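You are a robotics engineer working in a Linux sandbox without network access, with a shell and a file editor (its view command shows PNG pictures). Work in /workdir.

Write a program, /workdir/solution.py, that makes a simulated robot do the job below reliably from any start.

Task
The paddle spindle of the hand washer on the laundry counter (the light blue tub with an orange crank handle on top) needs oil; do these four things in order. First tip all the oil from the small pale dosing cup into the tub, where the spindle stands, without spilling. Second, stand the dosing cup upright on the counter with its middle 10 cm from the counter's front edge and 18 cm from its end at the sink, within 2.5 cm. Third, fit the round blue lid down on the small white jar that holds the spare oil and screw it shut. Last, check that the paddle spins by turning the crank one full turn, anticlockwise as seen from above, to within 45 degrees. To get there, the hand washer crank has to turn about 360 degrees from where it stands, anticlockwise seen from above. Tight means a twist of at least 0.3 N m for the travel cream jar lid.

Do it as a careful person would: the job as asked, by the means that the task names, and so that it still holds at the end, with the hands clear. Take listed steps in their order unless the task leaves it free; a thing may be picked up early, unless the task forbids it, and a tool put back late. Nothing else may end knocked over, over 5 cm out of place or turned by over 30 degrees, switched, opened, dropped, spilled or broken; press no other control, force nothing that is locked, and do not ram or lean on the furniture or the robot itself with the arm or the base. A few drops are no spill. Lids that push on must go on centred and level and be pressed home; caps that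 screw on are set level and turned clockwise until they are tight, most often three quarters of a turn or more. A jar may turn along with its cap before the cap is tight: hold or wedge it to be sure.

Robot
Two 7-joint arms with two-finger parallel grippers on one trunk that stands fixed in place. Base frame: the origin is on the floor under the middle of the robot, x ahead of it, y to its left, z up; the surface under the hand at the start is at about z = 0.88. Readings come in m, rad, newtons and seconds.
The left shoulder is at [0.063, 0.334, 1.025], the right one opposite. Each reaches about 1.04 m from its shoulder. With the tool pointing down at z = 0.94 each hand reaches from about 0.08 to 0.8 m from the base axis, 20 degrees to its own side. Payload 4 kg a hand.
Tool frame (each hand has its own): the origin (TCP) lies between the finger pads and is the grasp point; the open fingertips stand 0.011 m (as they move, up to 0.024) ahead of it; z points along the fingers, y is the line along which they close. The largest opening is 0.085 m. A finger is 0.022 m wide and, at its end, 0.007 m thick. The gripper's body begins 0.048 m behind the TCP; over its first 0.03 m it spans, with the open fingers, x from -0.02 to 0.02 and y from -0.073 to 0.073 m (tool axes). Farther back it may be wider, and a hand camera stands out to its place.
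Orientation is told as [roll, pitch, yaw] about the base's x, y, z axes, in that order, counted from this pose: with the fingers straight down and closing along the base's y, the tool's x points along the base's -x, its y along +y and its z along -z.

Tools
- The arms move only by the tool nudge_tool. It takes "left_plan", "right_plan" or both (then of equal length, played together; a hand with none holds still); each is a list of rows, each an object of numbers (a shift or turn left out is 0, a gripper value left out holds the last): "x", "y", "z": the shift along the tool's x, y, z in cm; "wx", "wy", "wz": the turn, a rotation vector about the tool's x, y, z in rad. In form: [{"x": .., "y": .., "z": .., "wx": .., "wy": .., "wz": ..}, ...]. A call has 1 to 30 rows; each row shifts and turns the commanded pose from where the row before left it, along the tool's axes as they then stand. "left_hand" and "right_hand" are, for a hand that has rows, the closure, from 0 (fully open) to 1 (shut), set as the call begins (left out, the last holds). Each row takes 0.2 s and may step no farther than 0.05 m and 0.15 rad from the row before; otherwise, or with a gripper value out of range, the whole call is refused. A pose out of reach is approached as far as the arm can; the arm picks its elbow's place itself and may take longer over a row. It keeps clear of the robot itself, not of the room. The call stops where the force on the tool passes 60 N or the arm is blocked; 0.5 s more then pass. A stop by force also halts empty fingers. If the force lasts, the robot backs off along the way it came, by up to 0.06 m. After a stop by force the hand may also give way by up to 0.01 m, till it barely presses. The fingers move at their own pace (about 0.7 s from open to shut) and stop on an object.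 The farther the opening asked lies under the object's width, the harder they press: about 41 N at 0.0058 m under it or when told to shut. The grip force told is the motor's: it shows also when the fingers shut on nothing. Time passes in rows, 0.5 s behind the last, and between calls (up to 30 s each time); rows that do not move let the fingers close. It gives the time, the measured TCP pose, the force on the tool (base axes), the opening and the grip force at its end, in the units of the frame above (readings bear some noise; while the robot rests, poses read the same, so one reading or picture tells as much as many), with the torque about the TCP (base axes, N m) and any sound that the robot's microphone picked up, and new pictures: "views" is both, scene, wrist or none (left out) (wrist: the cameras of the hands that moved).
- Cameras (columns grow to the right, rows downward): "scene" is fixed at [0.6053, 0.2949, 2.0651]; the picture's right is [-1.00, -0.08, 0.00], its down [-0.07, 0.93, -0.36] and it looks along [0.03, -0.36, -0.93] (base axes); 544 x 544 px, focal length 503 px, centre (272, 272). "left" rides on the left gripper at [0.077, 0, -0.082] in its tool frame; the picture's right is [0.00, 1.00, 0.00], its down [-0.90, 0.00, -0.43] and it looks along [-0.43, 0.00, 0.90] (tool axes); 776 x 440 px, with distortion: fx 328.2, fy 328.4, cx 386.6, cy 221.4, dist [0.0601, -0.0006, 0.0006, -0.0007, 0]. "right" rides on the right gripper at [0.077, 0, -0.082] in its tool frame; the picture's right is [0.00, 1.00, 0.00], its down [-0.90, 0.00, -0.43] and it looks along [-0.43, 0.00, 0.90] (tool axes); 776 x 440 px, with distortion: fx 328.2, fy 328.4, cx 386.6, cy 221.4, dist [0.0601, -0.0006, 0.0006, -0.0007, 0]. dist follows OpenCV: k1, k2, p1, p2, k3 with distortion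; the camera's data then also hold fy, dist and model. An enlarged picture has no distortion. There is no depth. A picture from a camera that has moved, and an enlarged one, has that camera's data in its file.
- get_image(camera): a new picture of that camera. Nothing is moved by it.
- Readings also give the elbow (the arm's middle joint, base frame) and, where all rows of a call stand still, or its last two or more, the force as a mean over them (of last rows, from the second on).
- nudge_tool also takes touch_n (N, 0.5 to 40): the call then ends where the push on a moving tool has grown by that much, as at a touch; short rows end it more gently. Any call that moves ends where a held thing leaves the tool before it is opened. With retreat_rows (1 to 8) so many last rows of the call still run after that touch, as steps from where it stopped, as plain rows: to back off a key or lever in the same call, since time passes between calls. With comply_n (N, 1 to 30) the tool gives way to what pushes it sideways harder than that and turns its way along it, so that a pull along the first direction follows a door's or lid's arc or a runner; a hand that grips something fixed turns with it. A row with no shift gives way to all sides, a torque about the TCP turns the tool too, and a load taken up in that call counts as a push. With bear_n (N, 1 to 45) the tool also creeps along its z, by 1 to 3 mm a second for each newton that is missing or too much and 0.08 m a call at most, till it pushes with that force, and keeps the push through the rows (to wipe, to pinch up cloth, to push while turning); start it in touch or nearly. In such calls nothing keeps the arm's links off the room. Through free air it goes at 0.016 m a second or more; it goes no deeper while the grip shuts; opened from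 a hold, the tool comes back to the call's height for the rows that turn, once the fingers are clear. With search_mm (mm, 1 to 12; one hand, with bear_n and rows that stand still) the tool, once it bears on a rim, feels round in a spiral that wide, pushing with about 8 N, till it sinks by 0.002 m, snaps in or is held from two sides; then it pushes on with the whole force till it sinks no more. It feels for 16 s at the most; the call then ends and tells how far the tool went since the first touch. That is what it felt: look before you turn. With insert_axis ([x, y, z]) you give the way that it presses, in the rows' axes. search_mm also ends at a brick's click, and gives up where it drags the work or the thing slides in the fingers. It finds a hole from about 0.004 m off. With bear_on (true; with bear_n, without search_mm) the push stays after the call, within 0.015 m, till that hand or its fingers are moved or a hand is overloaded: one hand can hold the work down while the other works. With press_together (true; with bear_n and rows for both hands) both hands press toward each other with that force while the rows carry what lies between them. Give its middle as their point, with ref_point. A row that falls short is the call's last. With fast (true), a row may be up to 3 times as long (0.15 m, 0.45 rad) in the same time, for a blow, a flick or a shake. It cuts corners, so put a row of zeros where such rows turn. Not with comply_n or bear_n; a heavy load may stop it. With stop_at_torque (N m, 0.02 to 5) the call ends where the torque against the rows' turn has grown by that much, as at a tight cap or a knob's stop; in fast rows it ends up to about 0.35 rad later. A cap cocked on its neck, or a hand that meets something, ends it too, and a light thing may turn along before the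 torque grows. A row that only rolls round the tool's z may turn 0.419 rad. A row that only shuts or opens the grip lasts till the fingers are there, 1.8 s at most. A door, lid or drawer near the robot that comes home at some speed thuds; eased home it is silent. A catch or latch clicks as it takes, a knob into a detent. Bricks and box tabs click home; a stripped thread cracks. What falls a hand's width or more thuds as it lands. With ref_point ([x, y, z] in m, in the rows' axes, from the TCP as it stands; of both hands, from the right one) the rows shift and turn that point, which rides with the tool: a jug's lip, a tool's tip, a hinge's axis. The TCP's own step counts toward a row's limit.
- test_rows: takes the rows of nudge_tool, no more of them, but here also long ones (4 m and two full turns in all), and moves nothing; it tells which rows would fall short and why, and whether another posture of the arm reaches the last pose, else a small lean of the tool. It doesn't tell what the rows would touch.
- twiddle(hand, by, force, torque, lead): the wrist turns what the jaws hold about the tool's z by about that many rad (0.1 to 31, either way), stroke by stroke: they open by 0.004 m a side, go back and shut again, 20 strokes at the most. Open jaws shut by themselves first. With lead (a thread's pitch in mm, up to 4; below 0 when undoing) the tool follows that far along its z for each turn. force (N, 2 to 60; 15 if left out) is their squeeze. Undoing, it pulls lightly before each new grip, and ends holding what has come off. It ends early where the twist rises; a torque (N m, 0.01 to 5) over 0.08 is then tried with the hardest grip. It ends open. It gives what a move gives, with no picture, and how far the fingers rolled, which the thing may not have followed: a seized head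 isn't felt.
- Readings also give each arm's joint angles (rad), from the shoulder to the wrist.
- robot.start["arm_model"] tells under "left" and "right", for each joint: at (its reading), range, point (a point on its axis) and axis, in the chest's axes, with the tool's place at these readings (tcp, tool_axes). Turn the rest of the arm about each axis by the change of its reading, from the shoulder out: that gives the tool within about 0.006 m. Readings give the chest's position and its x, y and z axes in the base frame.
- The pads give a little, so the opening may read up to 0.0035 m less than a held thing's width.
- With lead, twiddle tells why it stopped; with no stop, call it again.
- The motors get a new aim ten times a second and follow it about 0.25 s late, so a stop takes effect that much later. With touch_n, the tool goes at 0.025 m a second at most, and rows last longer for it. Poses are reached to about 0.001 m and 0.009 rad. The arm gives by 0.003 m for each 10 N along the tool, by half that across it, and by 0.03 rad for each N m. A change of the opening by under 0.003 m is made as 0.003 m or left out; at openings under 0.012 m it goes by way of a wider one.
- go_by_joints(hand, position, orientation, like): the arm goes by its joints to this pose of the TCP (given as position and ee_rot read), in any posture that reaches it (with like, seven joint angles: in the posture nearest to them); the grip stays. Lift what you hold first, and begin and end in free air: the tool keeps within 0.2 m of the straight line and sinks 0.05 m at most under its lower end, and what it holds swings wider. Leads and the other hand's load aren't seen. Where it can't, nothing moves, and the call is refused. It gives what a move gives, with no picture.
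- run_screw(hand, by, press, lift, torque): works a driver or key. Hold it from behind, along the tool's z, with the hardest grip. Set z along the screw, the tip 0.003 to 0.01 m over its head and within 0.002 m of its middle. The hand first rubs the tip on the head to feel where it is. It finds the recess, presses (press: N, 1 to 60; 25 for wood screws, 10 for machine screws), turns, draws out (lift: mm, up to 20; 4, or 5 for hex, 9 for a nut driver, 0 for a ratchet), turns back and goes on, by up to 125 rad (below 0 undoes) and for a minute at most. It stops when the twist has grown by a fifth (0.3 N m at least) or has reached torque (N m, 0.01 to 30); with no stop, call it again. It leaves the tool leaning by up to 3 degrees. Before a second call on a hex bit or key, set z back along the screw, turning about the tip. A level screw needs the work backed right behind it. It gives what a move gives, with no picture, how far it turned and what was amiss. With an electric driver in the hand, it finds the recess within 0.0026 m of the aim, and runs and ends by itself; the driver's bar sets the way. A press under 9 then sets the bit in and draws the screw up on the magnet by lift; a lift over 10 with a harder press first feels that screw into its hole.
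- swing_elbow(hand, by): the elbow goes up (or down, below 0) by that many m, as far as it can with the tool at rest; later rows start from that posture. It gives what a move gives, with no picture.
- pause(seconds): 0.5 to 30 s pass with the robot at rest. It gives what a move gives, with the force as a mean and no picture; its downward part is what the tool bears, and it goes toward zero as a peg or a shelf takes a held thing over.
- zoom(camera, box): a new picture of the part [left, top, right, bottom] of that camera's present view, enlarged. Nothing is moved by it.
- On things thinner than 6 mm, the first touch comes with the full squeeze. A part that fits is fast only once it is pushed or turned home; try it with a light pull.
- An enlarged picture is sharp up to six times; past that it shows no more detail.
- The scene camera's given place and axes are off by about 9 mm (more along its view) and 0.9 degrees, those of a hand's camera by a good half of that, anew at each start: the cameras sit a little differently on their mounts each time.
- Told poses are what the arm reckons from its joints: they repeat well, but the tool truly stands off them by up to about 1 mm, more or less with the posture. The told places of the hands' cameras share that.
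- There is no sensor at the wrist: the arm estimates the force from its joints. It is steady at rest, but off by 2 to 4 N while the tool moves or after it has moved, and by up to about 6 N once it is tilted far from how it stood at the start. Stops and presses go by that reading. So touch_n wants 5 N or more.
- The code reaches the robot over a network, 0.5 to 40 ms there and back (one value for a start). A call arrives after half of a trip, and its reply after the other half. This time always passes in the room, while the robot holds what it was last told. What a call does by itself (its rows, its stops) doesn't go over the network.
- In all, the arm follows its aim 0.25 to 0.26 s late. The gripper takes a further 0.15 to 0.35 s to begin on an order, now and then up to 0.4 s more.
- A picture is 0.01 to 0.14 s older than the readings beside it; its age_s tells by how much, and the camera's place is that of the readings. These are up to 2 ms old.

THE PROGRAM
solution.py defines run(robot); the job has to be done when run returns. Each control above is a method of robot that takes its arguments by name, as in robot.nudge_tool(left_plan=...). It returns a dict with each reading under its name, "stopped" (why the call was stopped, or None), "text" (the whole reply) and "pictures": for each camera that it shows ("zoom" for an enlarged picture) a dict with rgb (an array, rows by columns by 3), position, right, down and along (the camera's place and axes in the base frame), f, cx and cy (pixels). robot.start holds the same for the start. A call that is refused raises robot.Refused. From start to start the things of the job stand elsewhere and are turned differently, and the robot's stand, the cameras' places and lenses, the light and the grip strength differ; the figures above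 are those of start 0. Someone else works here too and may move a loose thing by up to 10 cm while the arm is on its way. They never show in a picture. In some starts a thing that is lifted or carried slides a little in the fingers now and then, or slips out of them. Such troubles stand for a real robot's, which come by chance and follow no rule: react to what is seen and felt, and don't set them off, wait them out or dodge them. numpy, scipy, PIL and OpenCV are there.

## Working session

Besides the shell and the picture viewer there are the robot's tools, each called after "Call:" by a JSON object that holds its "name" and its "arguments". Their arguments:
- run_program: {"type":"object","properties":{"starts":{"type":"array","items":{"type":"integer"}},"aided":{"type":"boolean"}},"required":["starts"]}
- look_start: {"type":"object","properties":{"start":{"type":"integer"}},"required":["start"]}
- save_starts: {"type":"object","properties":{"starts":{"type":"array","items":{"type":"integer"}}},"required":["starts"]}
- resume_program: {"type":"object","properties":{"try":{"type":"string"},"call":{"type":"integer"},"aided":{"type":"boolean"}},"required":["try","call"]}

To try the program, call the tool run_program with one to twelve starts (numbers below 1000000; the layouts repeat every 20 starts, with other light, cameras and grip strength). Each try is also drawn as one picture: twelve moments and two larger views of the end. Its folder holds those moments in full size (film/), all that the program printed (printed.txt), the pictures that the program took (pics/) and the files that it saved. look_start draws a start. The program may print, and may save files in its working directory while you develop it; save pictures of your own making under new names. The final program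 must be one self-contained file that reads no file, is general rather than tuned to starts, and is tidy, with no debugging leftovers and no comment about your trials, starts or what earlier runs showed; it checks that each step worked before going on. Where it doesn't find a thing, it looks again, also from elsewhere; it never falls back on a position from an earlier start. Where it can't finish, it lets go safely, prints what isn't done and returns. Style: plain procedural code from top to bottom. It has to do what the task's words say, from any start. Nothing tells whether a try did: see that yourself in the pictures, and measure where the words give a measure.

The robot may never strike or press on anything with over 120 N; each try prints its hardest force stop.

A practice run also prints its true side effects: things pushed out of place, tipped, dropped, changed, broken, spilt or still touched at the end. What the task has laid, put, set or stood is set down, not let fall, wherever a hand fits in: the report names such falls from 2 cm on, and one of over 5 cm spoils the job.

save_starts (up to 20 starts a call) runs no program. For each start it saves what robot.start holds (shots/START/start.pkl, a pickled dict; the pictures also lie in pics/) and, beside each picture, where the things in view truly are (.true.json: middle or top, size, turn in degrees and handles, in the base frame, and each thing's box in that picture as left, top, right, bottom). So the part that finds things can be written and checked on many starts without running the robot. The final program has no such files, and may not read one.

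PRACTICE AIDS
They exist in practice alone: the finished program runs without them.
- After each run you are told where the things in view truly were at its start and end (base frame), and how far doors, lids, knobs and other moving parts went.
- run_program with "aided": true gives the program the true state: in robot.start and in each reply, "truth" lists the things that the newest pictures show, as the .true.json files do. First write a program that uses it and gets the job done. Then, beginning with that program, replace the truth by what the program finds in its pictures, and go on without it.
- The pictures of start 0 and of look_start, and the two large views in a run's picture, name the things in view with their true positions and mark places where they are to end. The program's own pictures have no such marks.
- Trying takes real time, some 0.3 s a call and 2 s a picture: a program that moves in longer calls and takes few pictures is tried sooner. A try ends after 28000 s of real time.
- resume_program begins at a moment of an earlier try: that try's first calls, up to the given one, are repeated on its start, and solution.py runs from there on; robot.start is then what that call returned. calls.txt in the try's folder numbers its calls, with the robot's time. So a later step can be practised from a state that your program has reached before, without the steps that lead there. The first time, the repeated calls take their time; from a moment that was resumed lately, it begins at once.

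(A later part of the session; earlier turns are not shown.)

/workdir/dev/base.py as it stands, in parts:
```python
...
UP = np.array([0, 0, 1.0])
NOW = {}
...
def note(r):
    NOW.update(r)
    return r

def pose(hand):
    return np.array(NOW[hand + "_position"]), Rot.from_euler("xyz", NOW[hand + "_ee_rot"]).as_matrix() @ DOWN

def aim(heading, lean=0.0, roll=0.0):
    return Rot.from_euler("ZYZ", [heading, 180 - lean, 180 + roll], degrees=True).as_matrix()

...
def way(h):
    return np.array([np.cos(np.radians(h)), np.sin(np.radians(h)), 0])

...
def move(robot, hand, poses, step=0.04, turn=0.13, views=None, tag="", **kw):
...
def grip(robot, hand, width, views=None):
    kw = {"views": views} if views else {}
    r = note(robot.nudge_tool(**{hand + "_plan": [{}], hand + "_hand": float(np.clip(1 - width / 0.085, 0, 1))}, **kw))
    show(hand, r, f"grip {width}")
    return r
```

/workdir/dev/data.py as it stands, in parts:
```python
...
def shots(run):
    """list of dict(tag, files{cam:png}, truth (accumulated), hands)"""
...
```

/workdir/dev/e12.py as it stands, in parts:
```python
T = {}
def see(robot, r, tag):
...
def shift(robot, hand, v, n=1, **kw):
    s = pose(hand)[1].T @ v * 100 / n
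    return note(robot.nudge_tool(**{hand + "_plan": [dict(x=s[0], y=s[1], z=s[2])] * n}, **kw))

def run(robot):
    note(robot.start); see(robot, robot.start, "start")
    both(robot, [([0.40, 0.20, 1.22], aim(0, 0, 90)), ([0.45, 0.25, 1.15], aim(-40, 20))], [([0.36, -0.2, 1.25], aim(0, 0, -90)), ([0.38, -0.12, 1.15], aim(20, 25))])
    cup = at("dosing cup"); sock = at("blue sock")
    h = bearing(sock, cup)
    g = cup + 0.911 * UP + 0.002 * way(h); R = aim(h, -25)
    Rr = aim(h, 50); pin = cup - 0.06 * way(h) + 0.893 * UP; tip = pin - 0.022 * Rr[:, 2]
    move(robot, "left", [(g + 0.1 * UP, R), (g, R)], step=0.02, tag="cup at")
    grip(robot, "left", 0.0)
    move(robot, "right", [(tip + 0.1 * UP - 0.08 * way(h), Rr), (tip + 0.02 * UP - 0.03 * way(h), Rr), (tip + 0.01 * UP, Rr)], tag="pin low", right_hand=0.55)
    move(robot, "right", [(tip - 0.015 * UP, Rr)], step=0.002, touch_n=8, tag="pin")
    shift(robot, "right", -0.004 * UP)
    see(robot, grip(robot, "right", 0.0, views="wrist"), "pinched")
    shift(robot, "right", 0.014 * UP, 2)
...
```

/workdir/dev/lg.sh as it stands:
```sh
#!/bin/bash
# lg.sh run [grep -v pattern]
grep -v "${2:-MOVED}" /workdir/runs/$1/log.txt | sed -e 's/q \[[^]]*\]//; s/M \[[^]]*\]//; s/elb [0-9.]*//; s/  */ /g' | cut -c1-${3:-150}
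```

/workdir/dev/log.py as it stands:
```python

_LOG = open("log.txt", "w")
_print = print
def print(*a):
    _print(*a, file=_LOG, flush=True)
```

Call:
{"name": "run_program", "arguments": {"starts": [9,15], "aided": true}}

```text
start 9: the program ran to its end; ended at 31 s after 19 calls; force stops 0; side effects: dose cup tipped; sock blue was pushed out of place; dose cup is still touched; sock blue is still touched; picture: runs/016_start9/film.png
truly, at the start (base frame, m): dosing cup middle [0.502, 0.068, 0.911], turned -159.0 degrees; hand washer middle [0.636, -0.259, 0.98], turned 92.0 degrees; laundry counter top [0.428, 0.38, 0.88], turned -90.0 degrees; travel cream jar middle [0.392, 0.233, 0.903], turned 114.0 degrees; hand washer crank middle [0.663, -0.258, 1.028], turned to -0.0 degrees (shut 0.0, open 360.0); blue sock middle [0.429, 0.084, 0.883], its own corners [[0.479, 0.158, 0.883], [0.42, 0.182, 0.883], [0.352, 0.019, 0.883], [0.409, -0.028, 0.883]], 100% lying open; scouring sponge middle [0.4, -0.32, 0.896]; travel cream jar lid middle [0.58, 0.06, 0.886], turned 90.0 degrees; red sock middle [0.536, 0.304, 0.883], its own corners [[0.557, 0.392, 0.883], [0.494, 0.394, 0.883], [0.486, 0.214, 0.883], [0.555, 0.189, 0.883]], 100% lying open
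truly, at the end (base frame, m): dosing cup middle [0.493, 0.069, 0.922], turned -153.0 degrees; hand washer middle [0.636, -0.259, 0.98], turned 92.0 degrees; laundry counter top [0.428, 0.38, 0.88], turned -90.0 degrees; travel cream jar middle [0.392, 0.233, 0.903], turned 114.0 degrees; hand washer crank middle [0.663, -0.258, 1.028], turned to -0.0 degrees (shut 0.0, open 360.0); blue sock middle [0.428, 0.087, 0.915], its own corners [[0.458, 0.128, 0.89], [0.396, 0.118, 0.884], [0.368, 0.095, 0.899], [0.4, 0.034, 0.883]], 49% lying open; travel cream jar lid middle [0.58, 0.06, 0.886], turned 90.0 degrees; laundry soap bar middle [0.66, 0.17, 0.893], turned 90.0 degrees; red sock middle [0.536, 0.304, 0.883], its own corners [[0.557, 0.392, 0.883], [0.494, 0.394, 0.883], [0.486, 0.214, 0.883], [0.555, 0.189, 0.883]], 100% lying open; scrubbing brush middle [0.78, 0.167, 0.922], turned 95.0 degrees; mould remover spray middle [0.83, 0.0, 1.015], turned -180.0 degrees; scouring sponge middle [0.4, -0.32, 0.896]
truly, parts that move: hand washer crank turns from 0 (shut) to 360 (open) degrees: -0 at the start, -0 to -0 on the way, -0 at the end; top middle laundry counter drawer slides from 0 (shut) to 380 (open) mm: 0 at the start, 0 to 0 on the way, 0 at the end

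start 15: the program ran to its end; ended at 31 s after 20 calls; force stops 0; side effects: sock blue was pushed out of place; dose cup is still touched; sock blue is still touched; picture: runs/016_start15/film.png
truly, at the start (base frame, m): dosing cup middle [0.499, 0.162, 0.909], turned -49.0 degrees; hand washer middle [0.665, -0.163, 0.98], turned 166.0 degrees; laundry counter top [0.428, 0.43, 0.88], turned -90.0 degrees; travel cream jar middle [0.304, 0.348, 0.903], turned -17.0 degrees; hand washer crank middle [0.672, -0.137, 1.028], turned to 0.0 degrees (shut 0.0, open 360.0); scouring sponge middle [0.4, -0.27, 0.896]; blue sock middle [0.428, 0.135, 0.883], its own corners [[0.477, 0.21, 0.883], [0.419, 0.234, 0.883], [0.35, 0.068, 0.883], [0.407, 0.021, 0.883]], 100% lying open
truly, at the end (base frame, m): dosing cup middle [0.491, 0.161, 0.923], turned -54.0 degrees; hand washer middle [0.665, -0.163, 0.98], turned 166.0 degrees; laundry counter top [0.428, 0.43, 0.88], turned -90.0 degrees; travel cream jar middle [0.304, 0.348, 0.903], turned -17.0 degrees; hand washer crank middle [0.672, -0.137, 1.028], turned to 0.0 degrees (shut 0.0, open 360.0); blue sock middle [0.427, 0.133, 0.916], its own corners [[0.441, 0.192, 0.9], [0.406, 0.143, 0.883], [0.357, 0.107, 0.903], [0.415, 0.07, 0.883]], 50% lying open; travel cream jar lid middle [0.58, 0.11, 0.886], turned 90.0 degrees; laundry soap bar middle [0.66, 0.22, 0.893], turned 90.0 degrees; red sock middle [0.536, 0.354, 0.883], its own corners [[0.557, 0.442, 0.883], [0.494, 0.444, 0.883], [0.486, 0.265, 0.883], [0.555, 0.239, 0.883]], 100% lying open; scrubbing brush middle [0.78, 0.217, 0.922], turned 95.0 degrees; mould remover spray middle [0.83, 0.05, 1.015], turned -180.0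 degrees; scouring sponge middle [0.4, -0.27, 0.896]; canvas shoe middle [0.7, 0.53, 0.943], turned 98.0 degrees; green flannel middle [0.437, 0.603, 0.883], its own corners [[0.574, 0.461, 0.886], [0.581, 0.721, 0.888], [0.317, 0.735, 0.883], [0.309, 0.475, 0.883]], 100% lying open
truly, parts that move: hand washer crank turns from 0 (shut) to 360 (open) degrees: 0 at the start, 0 to 0 on the way, 0 at the end; top middle laundry counter drawer slides from 0 (shut) to 380 (open) mm: 0 at the start, 0 to 0 on the way, 0 at the end
```

```bash
cd /workdir; for s in 9 15; do dev/lg.sh 016_start$s | grep "^out\|^up\|^arc"; done; cd dev; python data.py /tmp/m.png 3 520 016_start{9,15}:{"taut:right","pull:right:-1","end:left"}
```

```text
out [-0.3 0.2 0.1] [0.9, -0.6, -0.3]
out [-1.1 0.4 0.1] [0.7, -0.7, 1.3]
out [-2. 1.1 0.5] [2.2, 0.0, 1.0]
out [-4.2 2.4 1.5] [4.3, -1.0, 0.5]
arc err 2.4mm 0.5deg right t 28.4 p [0.4436, 0.0805, 0.9524] F [1.9, -0.5, -7.4] w 0.0041 34.5 
up 0 [1.6 1.5 8.8] [0.9, -2.5, -6.6] 16
up 1 [-0.1 2.9 9.8] [1.8, -1.1, -7.6] 17
up 2 [1. 1.3 2.2] [-0.2, 0.2, -0.8] 38
out [-0.5 -0.2 -0.1] [4.4, 0.4, -2.4]
out [-1.3 -0.3 0. ] [5.4, 0.4, -2.5]
out [-2.6 -0.5 0.3] [7.3, 0.4, -2.9]
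out [-3.5 -0.7 0.2] [8.8, 0.9, -1.3]
arc err 1.4mm 0.2deg right t 27.3 p [0.4433, 0.1405, 0.9533] F [2.6, -0.9, -4.8] w 0.0038 29.9 
up 0 [-1. 0.2 4.1] [2.7, 0.2, -5.9] 16
up 1 [-1. 0.6 5.6] [2.4, -1.8, -8.2] 19
up 2 [-1.6 0.6 7.6] [2.7, -1.6, -10.4] 19
up 3 [-0.7 0.7 6.1] [3.8, -1.6, -6.3] 28
```

View /tmp/m.png

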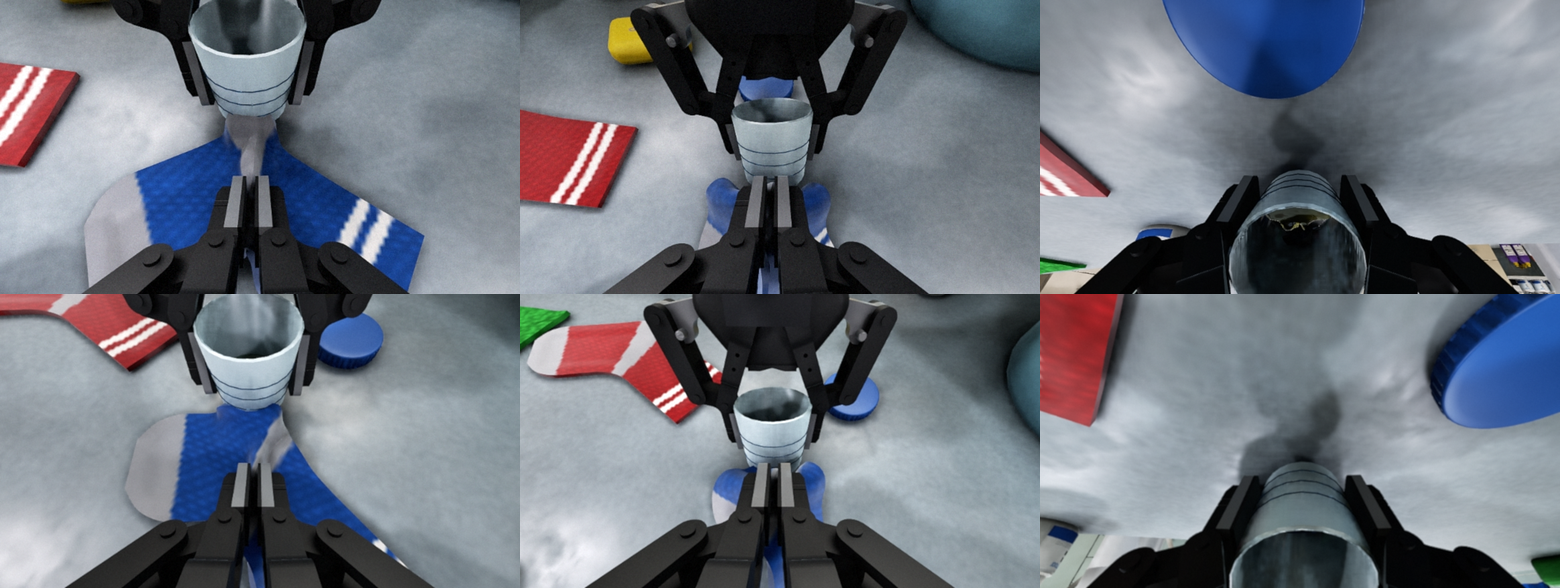

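```bash
cd /workdir; python - <<'E'
s=open('dev/e12.py').read()
s=s[:s.index('    g = cup + 0.911 * UP + 0.002')]+'''    g = cup + 0.913 * UP; R = aim(h - 90, 40)
    Rr = aim(h + 10, 58); pin = cup - 0.06 * way(h) + 0.893 * UP; tip = pin - 0.022 * Rr[:, 2]
    move(robot, "left", [(g + 0.1 * UP, R), (g, R)], step=0.02, tag="cup at")
    grip(robot, "left", 0.0)
    move(robot, "right", [(tip + 0.1 * UP - 0.08 * way(h), Rr), (tip + 0.02 * UP - 0.03 * way(h), Rr), (tip + 0.01 * UP, Rr)], tag="pin low", right_hand=0.45)
    move(robot, "right", [(tip - 0.015 * UP, Rr)], step=0.002, touch_n=8, tag="pin")
    shift(robot, "right", -0.006 * UP)
    grip(robot, "right", 0.0); note(robot.pause(seconds=1))
    shift(robot, "right", 0.006 * UP, 2)
    move(robot, "left", [(g + 0.02 * UP - 0.008 * way(h), R), (g + 0.04 * UP - 0.02 * way(h), R)], step=0.006, tag="over")
    for k in range(14):
        r = shift(robot, "left", 0.008 * UP, 2, **({"views": "wrist"} if k % 2 else {}))
        see(robot, r, "pull")
        f = np.array(NOW["left_ft_force"])
        print("up", k, f, NOW["right_ft_force"], NOW["left_width"], NOW["right_width"], T["dosing cup"]["tilt"], r["stopped"])
        if np.linalg.norm(f) > 28 and k % 2:
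            for a in (0.35, -0.7, 0.35):
                w = pose("left")[1].T @ UP * a / 6
                r = note(robot.nudge_tool(left_plan=[dict(wx=w[0], wy=w[1], wz=w[2])] * 6))
                print("up  twist", NOW["left_ft_force"], r["stopped"])
        if np.linalg.norm(f) > 50 or r["stopped"]: break
    see(robot, robot.get_image(camera="right"), "end")
    see(robot, robot.get_image(camera="left"), "end2")
'''
open('dev/e13.py','w').write(s)
E
cat dev/base.py dev/log.py dev/plan.py dev/e13.py > solution.py
```

```text
(no output)
```

Call:
{"name": "run_program", "arguments": {"starts": [9,15], "aided": true}}

```text
start 9: the program ran to its end; ended at 40 s after 25 calls; force stops 0; side effects: spilled 6 ml or g; sock blue is still touched; dose cup was dropped, not set down; something was spilt; picture: runs/017_start9/film.png
truly, at the start (base frame, m): dosing cup middle [0.502, 0.068, 0.911], turned -159.0 degrees; hand washer middle [0.636, -0.259, 0.98], turned 92.0 degrees; laundry counter top [0.428, 0.38, 0.88], turned -90.0 degrees; travel cream jar middle [0.392, 0.233, 0.903], turned 114.0 degrees; hand washer crank middle [0.663, -0.258, 1.028], turned to -0.0 degrees (shut 0.0, open 360.0); blue sock middle [0.429, 0.084, 0.883], its own corners [[0.479, 0.158, 0.883], [0.42, 0.182, 0.883], [0.352, 0.019, 0.883], [0.409, -0.028, 0.883]], 100% lying open; scouring sponge middle [0.4, -0.32, 0.896]; travel cream jar lid middle [0.58, 0.06, 0.886], turned 90.0 degrees; red sock middle [0.536, 0.304, 0.883], its own corners [[0.557, 0.392, 0.883], [0.494, 0.394, 0.883], [0.486, 0.214, 0.883], [0.555, 0.189, 0.883]], 100% lying open
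truly, at the end (base frame, m): dosing cup middle [0.501, 0.096, 0.911], turned -141.0 degrees; hand washer middle [0.636, -0.259, 0.98], turned 92.0 degrees; laundry counter top [0.428, 0.38, 0.88], turned -90.0 degrees; travel cream jar middle [0.392, 0.233, 0.903], turned 114.0 degrees; hand washer crank middle [0.663, -0.258, 1.028], turned to -0.0 degrees (shut 0.0, open 360.0); blue sock middle [0.434, 0.082, 0.886], its own corners [[0.465, 0.143, 0.887], [0.403, 0.148, 0.883], [0.373, 0.027, 0.883], [0.437, -0.009, 0.883]], 81% lying open; travel cream jar lid middle [0.58, 0.06, 0.886], turned 90.0 degrees; laundry soap bar middle [0.66, 0.17, 0.893], turned 90.0 degrees; red sock middle [0.536, 0.304, 0.883], its own corners [[0.557, 0.392, 0.883], [0.494, 0.394, 0.883], [0.486, 0.214, 0.883], [0.555, 0.189, 0.883]], 100% lying open; scrubbing brush middle [0.78, 0.167, 0.922], turned 95.0 degrees; mould remover spray middle [0.83, 0.0, 1.015], turned -180.0 degrees; scouring sponge middle [0.4, -0.32, 0.896]
truly, parts that move: hand washer crank turns from 0 (shut) to 360 (open) degrees: -0 at the start, -0 to -0 on the way, -0 at the end; top middle laundry counter drawer slides from 0 (shut) to 380 (open) mm: 0 at the start, 0 to 0 on the way, 0 at the end

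start 15: the program ran to its end; ended at 44 s after 29 calls; force stops 0; side effects: dose cup is still touched; sock blue is still touched; picture: runs/017_start15/film.png
truly, at the start (base frame, m): dosing cup middle [0.499, 0.162, 0.909], turned -49.0 degrees; hand washer middle [0.665, -0.163, 0.98], turned 166.0 degrees; laundry counter top [0.428, 0.43, 0.88], turned -90.0 degrees; travel cream jar middle [0.304, 0.348, 0.903], turned -17.0 degrees; hand washer crank middle [0.672, -0.137, 1.028], turned to 0.0 degrees (shut 0.0, open 360.0); scouring sponge middle [0.4, -0.27, 0.896]; blue sock middle [0.428, 0.135, 0.883], its own corners [[0.477, 0.21, 0.883], [0.419, 0.234, 0.883], [0.35, 0.068, 0.883], [0.407, 0.021, 0.883]], 100% lying open
truly, at the end (base frame, m): dosing cup middle [0.476, 0.162, 1.054], turned -53.0 degrees; hand washer middle [0.665, -0.163, 0.98], turned 166.0 degrees; laundry counter top [0.428, 0.43, 0.88], turned -90.0 degrees; travel cream jar middle [0.304, 0.348, 0.903], turned -17.0 degrees; hand washer crank middle [0.672, -0.137, 1.028], turned to 0.0 degrees (shut 0.0, open 360.0); blue sock middle [0.447, 0.137, 0.889], its own corners [[0.443, 0.212, 0.909], [0.488, 0.195, 0.884], [0.398, 0.051, 0.883], [0.472, 0.049, 0.883]], 66% lying open; travel cream jar lid middle [0.58, 0.11, 0.886], turned 90.0 degrees; red sock middle [0.536, 0.354, 0.883], its own corners [[0.557, 0.442, 0.883], [0.494, 0.444, 0.883], [0.486, 0.265, 0.883], [0.555, 0.239, 0.883]], 100% lying open; laundry soap bar middle [0.66, 0.22, 0.893], turned 90.0 degrees; scrubbing brush middle [0.78, 0.217, 0.922], turned 95.0 degrees; mould remover spray middle [0.83, 0.05, 1.015], turned -180.0 degrees; scouring sponge middle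 [0.4, -0.27, 0.896]
truly, parts that move: hand washer crank turns from 0 (shut) to 360 (open) degrees: 0 at the start, 0 to 0 on the way, 0 at the end; top middle laundry counter drawer slides from 0 (shut) to 380 (open) mm: 0 at the start, 0 to 0 on the way, 0 at the end
```

```bash
cd /workdir; for s in 9 15; do dev/lg.sh 017_start$s | grep "^out\|^up\|^over"; done; cd dev; python data.py /tmp/m.png 4 400 017_start{9,15}:{"end:right","end2:left"}
```

```text
over err 0.7mm 0.1deg left t 24.8 p [0.4818, 0.0721, 0.9528] F [1.4, -1.2, -0.3] w 0.0552 31.2 
up 0 [-1.1 -1.6 -2.6] [0.3, -1.6, 7.8] 0.0552 0.0043 4 None
up 1 [-2.2 -0.6 -9.8] [1.8, -1.5, 12.3] 0.0552 0.0043 4 None
up 2 [ -3. -0.5 -13.2] [3.1, -1.8, 17.8] 0.0552 0.0043 4 None
up 3 [ -2.3 0.2 -18.8] [3.9, -1.3, 20.7] 0.0547 0.0043 3 None
up 4 [ -2.8 0.5 -20.4] [3.9, -2.9, 24.4] 0.054 0.0043 3 None
up 5 [ -6. -0.2 -24.3] [5.3, -2.0, 27.3] 0.0535 0.0043 7 None
up 6 [ -6.1 1. -29.7] [4.1, -0.6, 32.4] 0.0535 0.0043 7 None
up 7 [ -5.2 0.9 -34.2] [3.7, -1.9, 36.7] 0.0535 0.0043 7 None
up twist [-3.6, 1.7, -34.8] None
up twist [-6.3, -1.6, -34.3] None
up twist [-4.5, -0.8, -33.9] None
up 8 [ -3.7 -2.2 -37.1] [3.9, 0.1, 39.1] 0.0535 0.0043 9 None
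up 9 [ 0.1 -1. 2.3] [-0.2, 0.1, 3.4] 0.0 0.0043 9 stopped in row 2 (left hand): the held thing left the tool; the commanded pose is now the measured o
over err 0.8mm 0.2deg left t 25.2 p [0.4798, 0.1554, 0.9527] F [-0.1, -1.4, -2.5] w 0.0532 28.9 
up 0 [-2.2 -0.9 -5.5] [3.8, -0.6, 3.4] 0.0532 0.0046 3 None
up 1 [-3.2 -1.5 -8.3] [4.5, -0.2, 6.4] 0.0532 0.0046 3 None
up 2 [ -2.6 -1.9 -12.6] [4.5, -0.8, 8.6] 0.0532 0.0046 2 None
up 3 [ -2.4 -1.4 -17.2] [6.3, -0.7, 13.1] 0.0528 0.0046 3 None
up 4 [ -2.4 -1.2 -20.1] [6.0, -1.3, 17.6] 0.0528 0.0046 4 None
up 5 [ -2.7 -1.5 -26.3] [6.1, -1.7, 23.0] 0.0528 0.0046 4 None
up 6 [ -3. -2.3 -30. ] [6.5, -1.1, 26.7] 0.0528 0.0046 5 None
up 7 [ -3.3 -2.7 -34.4] [7.1, 1.1, 31.2] 0.0532 0.0046 6 None
up twist [-3.4, -1.6, -34.0] None
up twist [-6.9, -2.8, -28.3] None
up twist [-6.1, -1.8, -20.8] None
up 8 [ -0.5 -5.9 -27.7] [3.2, -3.2, 13.4] 0.0532 0.0046 20 None
up 9 [ -9.2 1.5 -23.8] [10.1, 0.2, 27.3] 0.0532 0.0046 21 None
up 10 [ -4.1 -5.3 -35.6] [7.9, -1.8, 32.4] 0.0532 0.0046 21 None
up 11 [-0.5 -1.3 -1.6] [2.9, -0.6, 2.8] 0.0532 0.0046 21 None
up 12 [-1.4 -3.1 -1. ] [2.8, -0.5, 2.8] 0.0532 0.0046 21 None
up 13 [-1.9 -1.7 -1.8] [2.8, -0.6, 2.8] 0.0532 0.0046 21 None
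```

View /tmp/m.png

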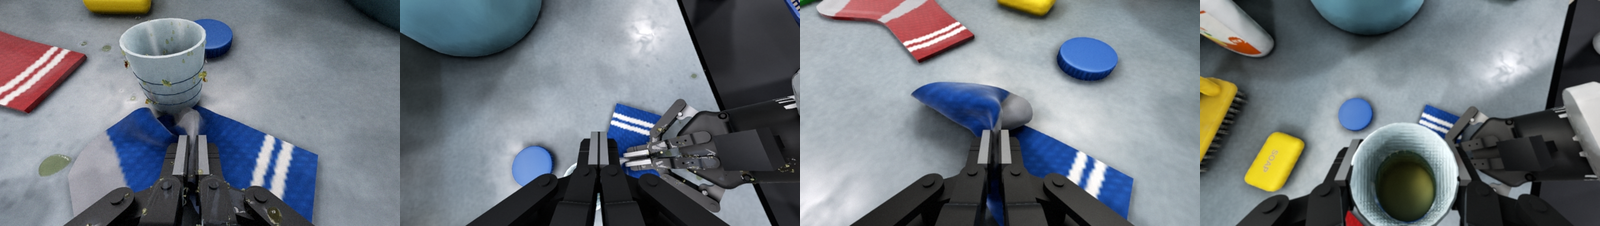

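```bash
cd /workdir; python - <<'E'
import sys,glob; sys.path.insert(0,'dev')
import data, numpy as np
from scipy.spatial.transform import Rotation as Rot
DOWN=np.diag([-1.,1,-1])
for run in sorted(glob.glob('runs/00[78]_*')):
    out=[]
    for s in data.shots(run):
        for name,tags in (('dosing cup',('cup lift','near tub','over tub','pour1','poured','back','over goal')),('travel cream jar lid',('lid lift','jar look','over jar'))):
            if s['tag'] in tags and name in s['seen']:
                p,e,w=s['hands']['left']; R=Rot.from_euler('xyz',e).as_matrix()@DOWN
                o=R.T@(np.array(s['truth'][name]['centre'])-p)*1000
                out.append('%d,%d,%d/%d'%(*np.round(o),s['truth'][name]['tilt']))
    print(run[9:],' '.join(out))
E
```

```text
start17 -2,1,1/1 0,1,0/0 -1,2,1/1 0,-1,0/62 0,-1,0/125 5,1,-3/3 5,1,-4/3 0,1,17/1 -1,0,16/0 -1,-1,16/0
start2 0,0,2/0 -1,0,2/0 -1,-1,2/0 0,0,2/60 0,0,2/124 0,0,2/0 0,0,2/0 0,0,16/0 0,0,17/0 0,0,16/0
start8 0,1,0/9 0,1,0/9 0,1,0/9 1,1,0/59 0,1,0/127 1,0,0/9 2,0,-1/9 1,-1,16/0 -135,-63,119/0 -181,-63,71/0
start1 -2,-1,1/0 -3,0,1/0 -2,-1,1/1 -3,0,1/62 7,1,-6/124 9,-1,-8/3 9,0,-8/3 0,0,16/0 0,0,16/1 1,-1,16/1
start10 -3,0,1/1 -3,0,2/1 -3,0,1/1 -1,-1,-1/62 4,0,-3/124 3,0,-3/2 4,0,-3/2 0,0,16/0 0,0,16/0 0,0,16/0
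start15 -1,0,1/3 -2,-1,0/2 -2,-1,1/2 -1,1,1/62 -3,2,2/127 -1,0,0/2 -1,0,0/2 1,-1,17/1 1,0,19/0 1,0,19/1
start3 -1,1,1/0 -2,0,1/1 -1,0,1/0 -1,0,2/60 -1,-1,1/124 -2,0,1/0 -2,0,1/0 1,0,16/1 0,-1,16/1 0,-1,15/1
start4 -2,0,2/0 -2,-1,1/1 -2,-1,2/0 -1,0,1/62 -1,0,2/125 -1,-1,2/0 -2,0,2/0 0,0,16/0 0,0,16/1 0,0,15/1
start5 -2,0,1/1 -1,0,2/1 -1,0,1/1 -2,0,2/63 -2,0,1/126 -2,0,1/1 -1,0,1/1 0,0,16/1 0,0,16/0 0,1,16/0
start6 -2,0,1/1 -2,-1,2/0 -1,-1,2/1 0,-1,1/61 1,0,2/125 -2,0,3/1 5,0,-2/6 0,0,16/0 1,0,16/0 1,0,16/0
start7 -1,0,1/1 -1,0,1/0 -1,0,1/1 -2,1,1/62 -2,-1,1/125 -2,0,1/0 -1,1,1/1 0,0,17/0 0,0,18/0 -1,0,17/0
start9 1,0,-1/8 0,1,0/9 0,1,1/8 1,2,0/59 2,2,-1/125 1,1,1/9 1,0,0/8 -1,0,16/0 0,-1,17/0 1,-1,16/0
```

```bash
cd /workdir; ls; ls dev; ls runs; cat dev/base.py dev/log.py dev/plan.py
```

```text
dev
pics
runs
shots
solution.py
start0
base.py
data.py
e1.py
e10.py
e11.py
e12.py
e13.py
e2.py
e3.py
e4.py
e5.py
e6.py
e7.py
e8.py
e9.py
k2.py
kin.py
lg.sh
log.py
mont.py
plan.py
rect.py
t1.py
tri.py
002_start0
003_start0
004_start0
005_start0
006_start0
007_start17
007_start2
007_start8
008_start1
008_start10
008_start15
008_start3
008_start4
008_start5
008_start6
008_start7
008_start9
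009_start15
009_start8
009_start9
010_start15
010_start9
011_start15
011_start9
012_start15
012_start9
013_start15
013_start9
014_start15
014_start9
015_start15
015_start9
016_start15
016_start9
017_start15
017_start9
import numpy as np
import cv2
from scipy.spatial.transform import Rotation as Rot

DOWN = np.diag([-1.0, 1.0, -1.0])
UP = np.array([0, 0, 1.0])
NOW = {}
SHOULDER = {"left": np.array([0.063, 0.334, 1.025]), "right": np.array([0.063, -0.334, 1.025])}
np.set_printoptions(precision=4, suppress=True, linewidth=200)

def note(r):
    NOW.update(r)
    return r

def pose(hand):
    return np.array(NOW[hand + "_position"]), Rot.from_euler("xyz", NOW[hand + "_ee_rot"]).as_matrix() @ DOWN

def aim(heading, lean=0.0, roll=0.0):
    return Rot.from_euler("ZYZ", [heading, 180 - lean, 180 + roll], degrees=True).as_matrix()

def bearing(a, b):
    return np.degrees(np.arctan2(b[1] - a[1], b[0] - a[0]))

def way(h):
    return np.array([np.cos(np.radians(h)), np.sin(np.radians(h)), 0])

def rows_through(p, R, poses, step=0.04, turn=0.13):
    rows = []
    for p1, R1 in poses:
        p1 = np.array(p1, float)
        w = Rot.from_matrix(R.T @ R1).as_rotvec()
        n = int(max(1, np.ceil(np.linalg.norm(p1 - p) / step), np.ceil(np.linalg.norm(w) / turn)))
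        d = (p1 - p) / n
        for i in range(n):
            s = R.T @ d * 100
            rows.append(dict(zip(("x", "y", "z", "wx", "wy", "wz"), map(float, (*s, *(w / n))))))
            R = R @ Rot.from_rotvec(w / n).as_matrix()
        p, R = p1, R1
    return rows

def extra(r):
    keys = ("time", "left_", "right_", "chest")
    return " | ".join(l for l in r["text"].split("\n") if not l.startswith(keys) and "joints allow" not in l)

def show(hand, r, tag=""):
    print(tag, hand, "t", NOW["time"], "p", NOW[hand + "_position"], "q", np.round(NOW[hand + "_joint angles"], 2), "elb", round(NOW[hand + "_elbow"][2], 2), "F", NOW[hand + "_ft_force"], "M", NOW[hand + "_moment"], "w", NOW[hand + "_width"], NOW[hand + "_finger_force"], extra(r))

def move(robot, hand, poses, step=0.04, turn=0.13, views=None, tag="", **kw):
    rows = rows_through(*pose(hand), poses, step, turn)
    for i in range(0, len(rows), 30):
        k = dict(kw)
        if views and i + 30 >= len(rows): k["views"] = views
        r = note(robot.nudge_tool(**{hand + "_plan": rows[i:i + 30]}, **k))
        if r["stopped"]:
            break
    p, R = pose(hand)
    show(hand, r, f"{tag} err {np.linalg.norm(p - poses[-1][0]) * 1000:.1f}mm {np.degrees(Rot.from_matrix(R.T @ poses[-1][1]).magnitude()):.1f}deg")
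    return r

def grip(robot, hand, width, views=None):
    kw = {"views": views} if views else {}
    r = note(robot.nudge_tool(**{hand + "_plan": [{}], hand + "_hand": float(np.clip(1 - width / 0.085, 0, 1))}, **kw))
    show(hand, r, f"grip {width}")
    return r

_LOG = open("log.txt", "w")
_print = print
def print(*a):
    _print(*a, file=_LOG, flush=True)

TOP = 0.88
WRIST = 0.3095
HAND = np.array(
    [[0, s * y, z, r] for s in (-1, 1) for y, z, r in ((0.036, 0.006, 0.014), (0.042, -0.018, 0.017), (0.052, -0.042, 0.021), (0.048, -0.07, 0.024))]
    + [[0, 0, -0.075, 0.027], [-0.038, 0, -0.095, 0.027], [0.081, 0, -0.094, 0.023], [0.055, 0.025, -0.15, 0.025], [0.055, -0.025, -0.15, 0.025]]
    + [[0, 0, -z, 0.04] for z in (0.125, 0.155, 0.185, 0.215, 0.245)] + [[0, 0, -0.29, 0.06]])

def clearance(balls, p, R, posts):
    c = p + balls[:, :3] @ R.T
    side = np.linalg.norm(c[:, None, :2] - posts[:, :2], axis=2) - posts[:, 2]
    over = c[:, None, 2] - posts[:, 3]
    return (np.hypot(side.clip(0), over.clip(0)) - balls[:, 3:]).min()

def washer_posts(w):
    c, b, k = w["centre"][:2], way(w["bridge"])[:2], way(w["crank"])[:2]
    return ([[*c, 0.128, 1.047]] + [[*(c + s * b), 0.02, 1.082] for s in np.arange(0, 0.13, 0.015)]
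            + [[*(c + s * k), 0.017, 1.098] for s in np.arange(0, 0.07, 0.015)] + [[*(c + 0.063 * k), 0.013, 1.15]])

def span(hand, p, R):
    return np.linalg.norm(p - WRIST * R[:, 2] - SHOULDER[hand])

def free_grip(hand, tcp, leans, posts):
    posts = np.array(posts + [[-0.06, 0, 0.08, 2.0]])
    radial = bearing(SHOULDER[hand], tcp)
    def cost(choice):
        heading, lean = choice
        R = aim(heading, lean)
        reach = max(0, 0.265 - span(hand, tcp, R), span(hand, tcp + 0.06 * UP, R) - 0.72)
        return abs(heading - radial) + 2 * abs(lean - leans[0]) + 20000 * reach + 4000 * max(0, 0.035 - clearance(HAND, tcp, R, posts))
    c = min(((radial + off, lean) for off in range(-100, 101, 5) for lean in leans), key=cost)
    print("grip", round(radial), round(c[0] - radial), c[1], round(cost(c)), round(clearance(HAND, tcp, aim(*c), posts), 3))
    return c

def spin(p, R, c, a):
    Q = Rot.from_euler("z", a, degrees=True).as_matrix()
    return c + Q @ (p - c), Q @ R

def pour_path(spot, heading, side, lean, rim, axis, posts):
    balls = np.vstack([HAND, [*(rim - 0.012 * axis), 0.03], [*(rim - 0.04 * axis), 0.027]])
    flow = aim(heading, 0)[:, 1] * side
    poses, heights = [], []
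    for s in np.linspace(0, 1, 11):
        R = aim(heading, lean + s * (121 - 1.6 * lean), side * s * 137)
        u = R @ axis
        low = u * u[2] - UP + max(0, 0.5 - 2 * s) * flow
        p = spot - R @ rim - 0.0265 * low / np.linalg.norm(low)
        poses.append((p, R))
        heights.append(next((z for z in np.arange(1.09, 1.3, 0.01) if clearance(balls, p + z * UP, R, posts) > 0.018), 1.3))
    return [(p + max(heights[max(0, i - 1):i + 2]) * UP, R) for i, (p, R) in enumerate(poses)]

def plan_pour(w, edge, lean, rim, axis):
    posts = np.array(washer_posts(w) + [[edge + 0.55 + 10, 0, 10, 1.21]])
    tall = posts[1:-1]
    best = (np.inf,)
    for a in range(0, 360, 15):
        spot = w["centre"] * [1, 1, 0] + 0.06 * way(a)
        for off in (-10, 0, 10, 20):
            heading = bearing(SHOULDER["left"], spot) + off
            for side in (-1, 1):
                flow = aim(heading, 0)[:, 1] * side
                ends = [spot + s * flow for s in (0, 0.02)]
                gap = min(min((np.linalg.norm(e[:2] - tall[:, :2], axis=1) - tall[:, 2]).min(), 0.11 - np.linalg.norm(e[:2] - w["centre"][:2])) for e in ends)
                if gap < 0.025:
                    continue
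                path = pour_path(spot, heading, side, lean, rim, axis, posts)
                far = max(span("left", p, R) for p, R in path)
                cost = np.mean([p[2] for p, R in path[4:9]]) - 2 * min(gap, 0.04) + 0.0003 * abs(off) + 10 * max(0, far - 0.70)
                if cost < best[0]:
                    best = (cost, path, spot, round(heading), side, round(gap, 3), round(far, 3), off)
    print("pour", *best[2:], [round(float(p[2]), 2) for p, R in best[1][::2]])
    return best[1]
```

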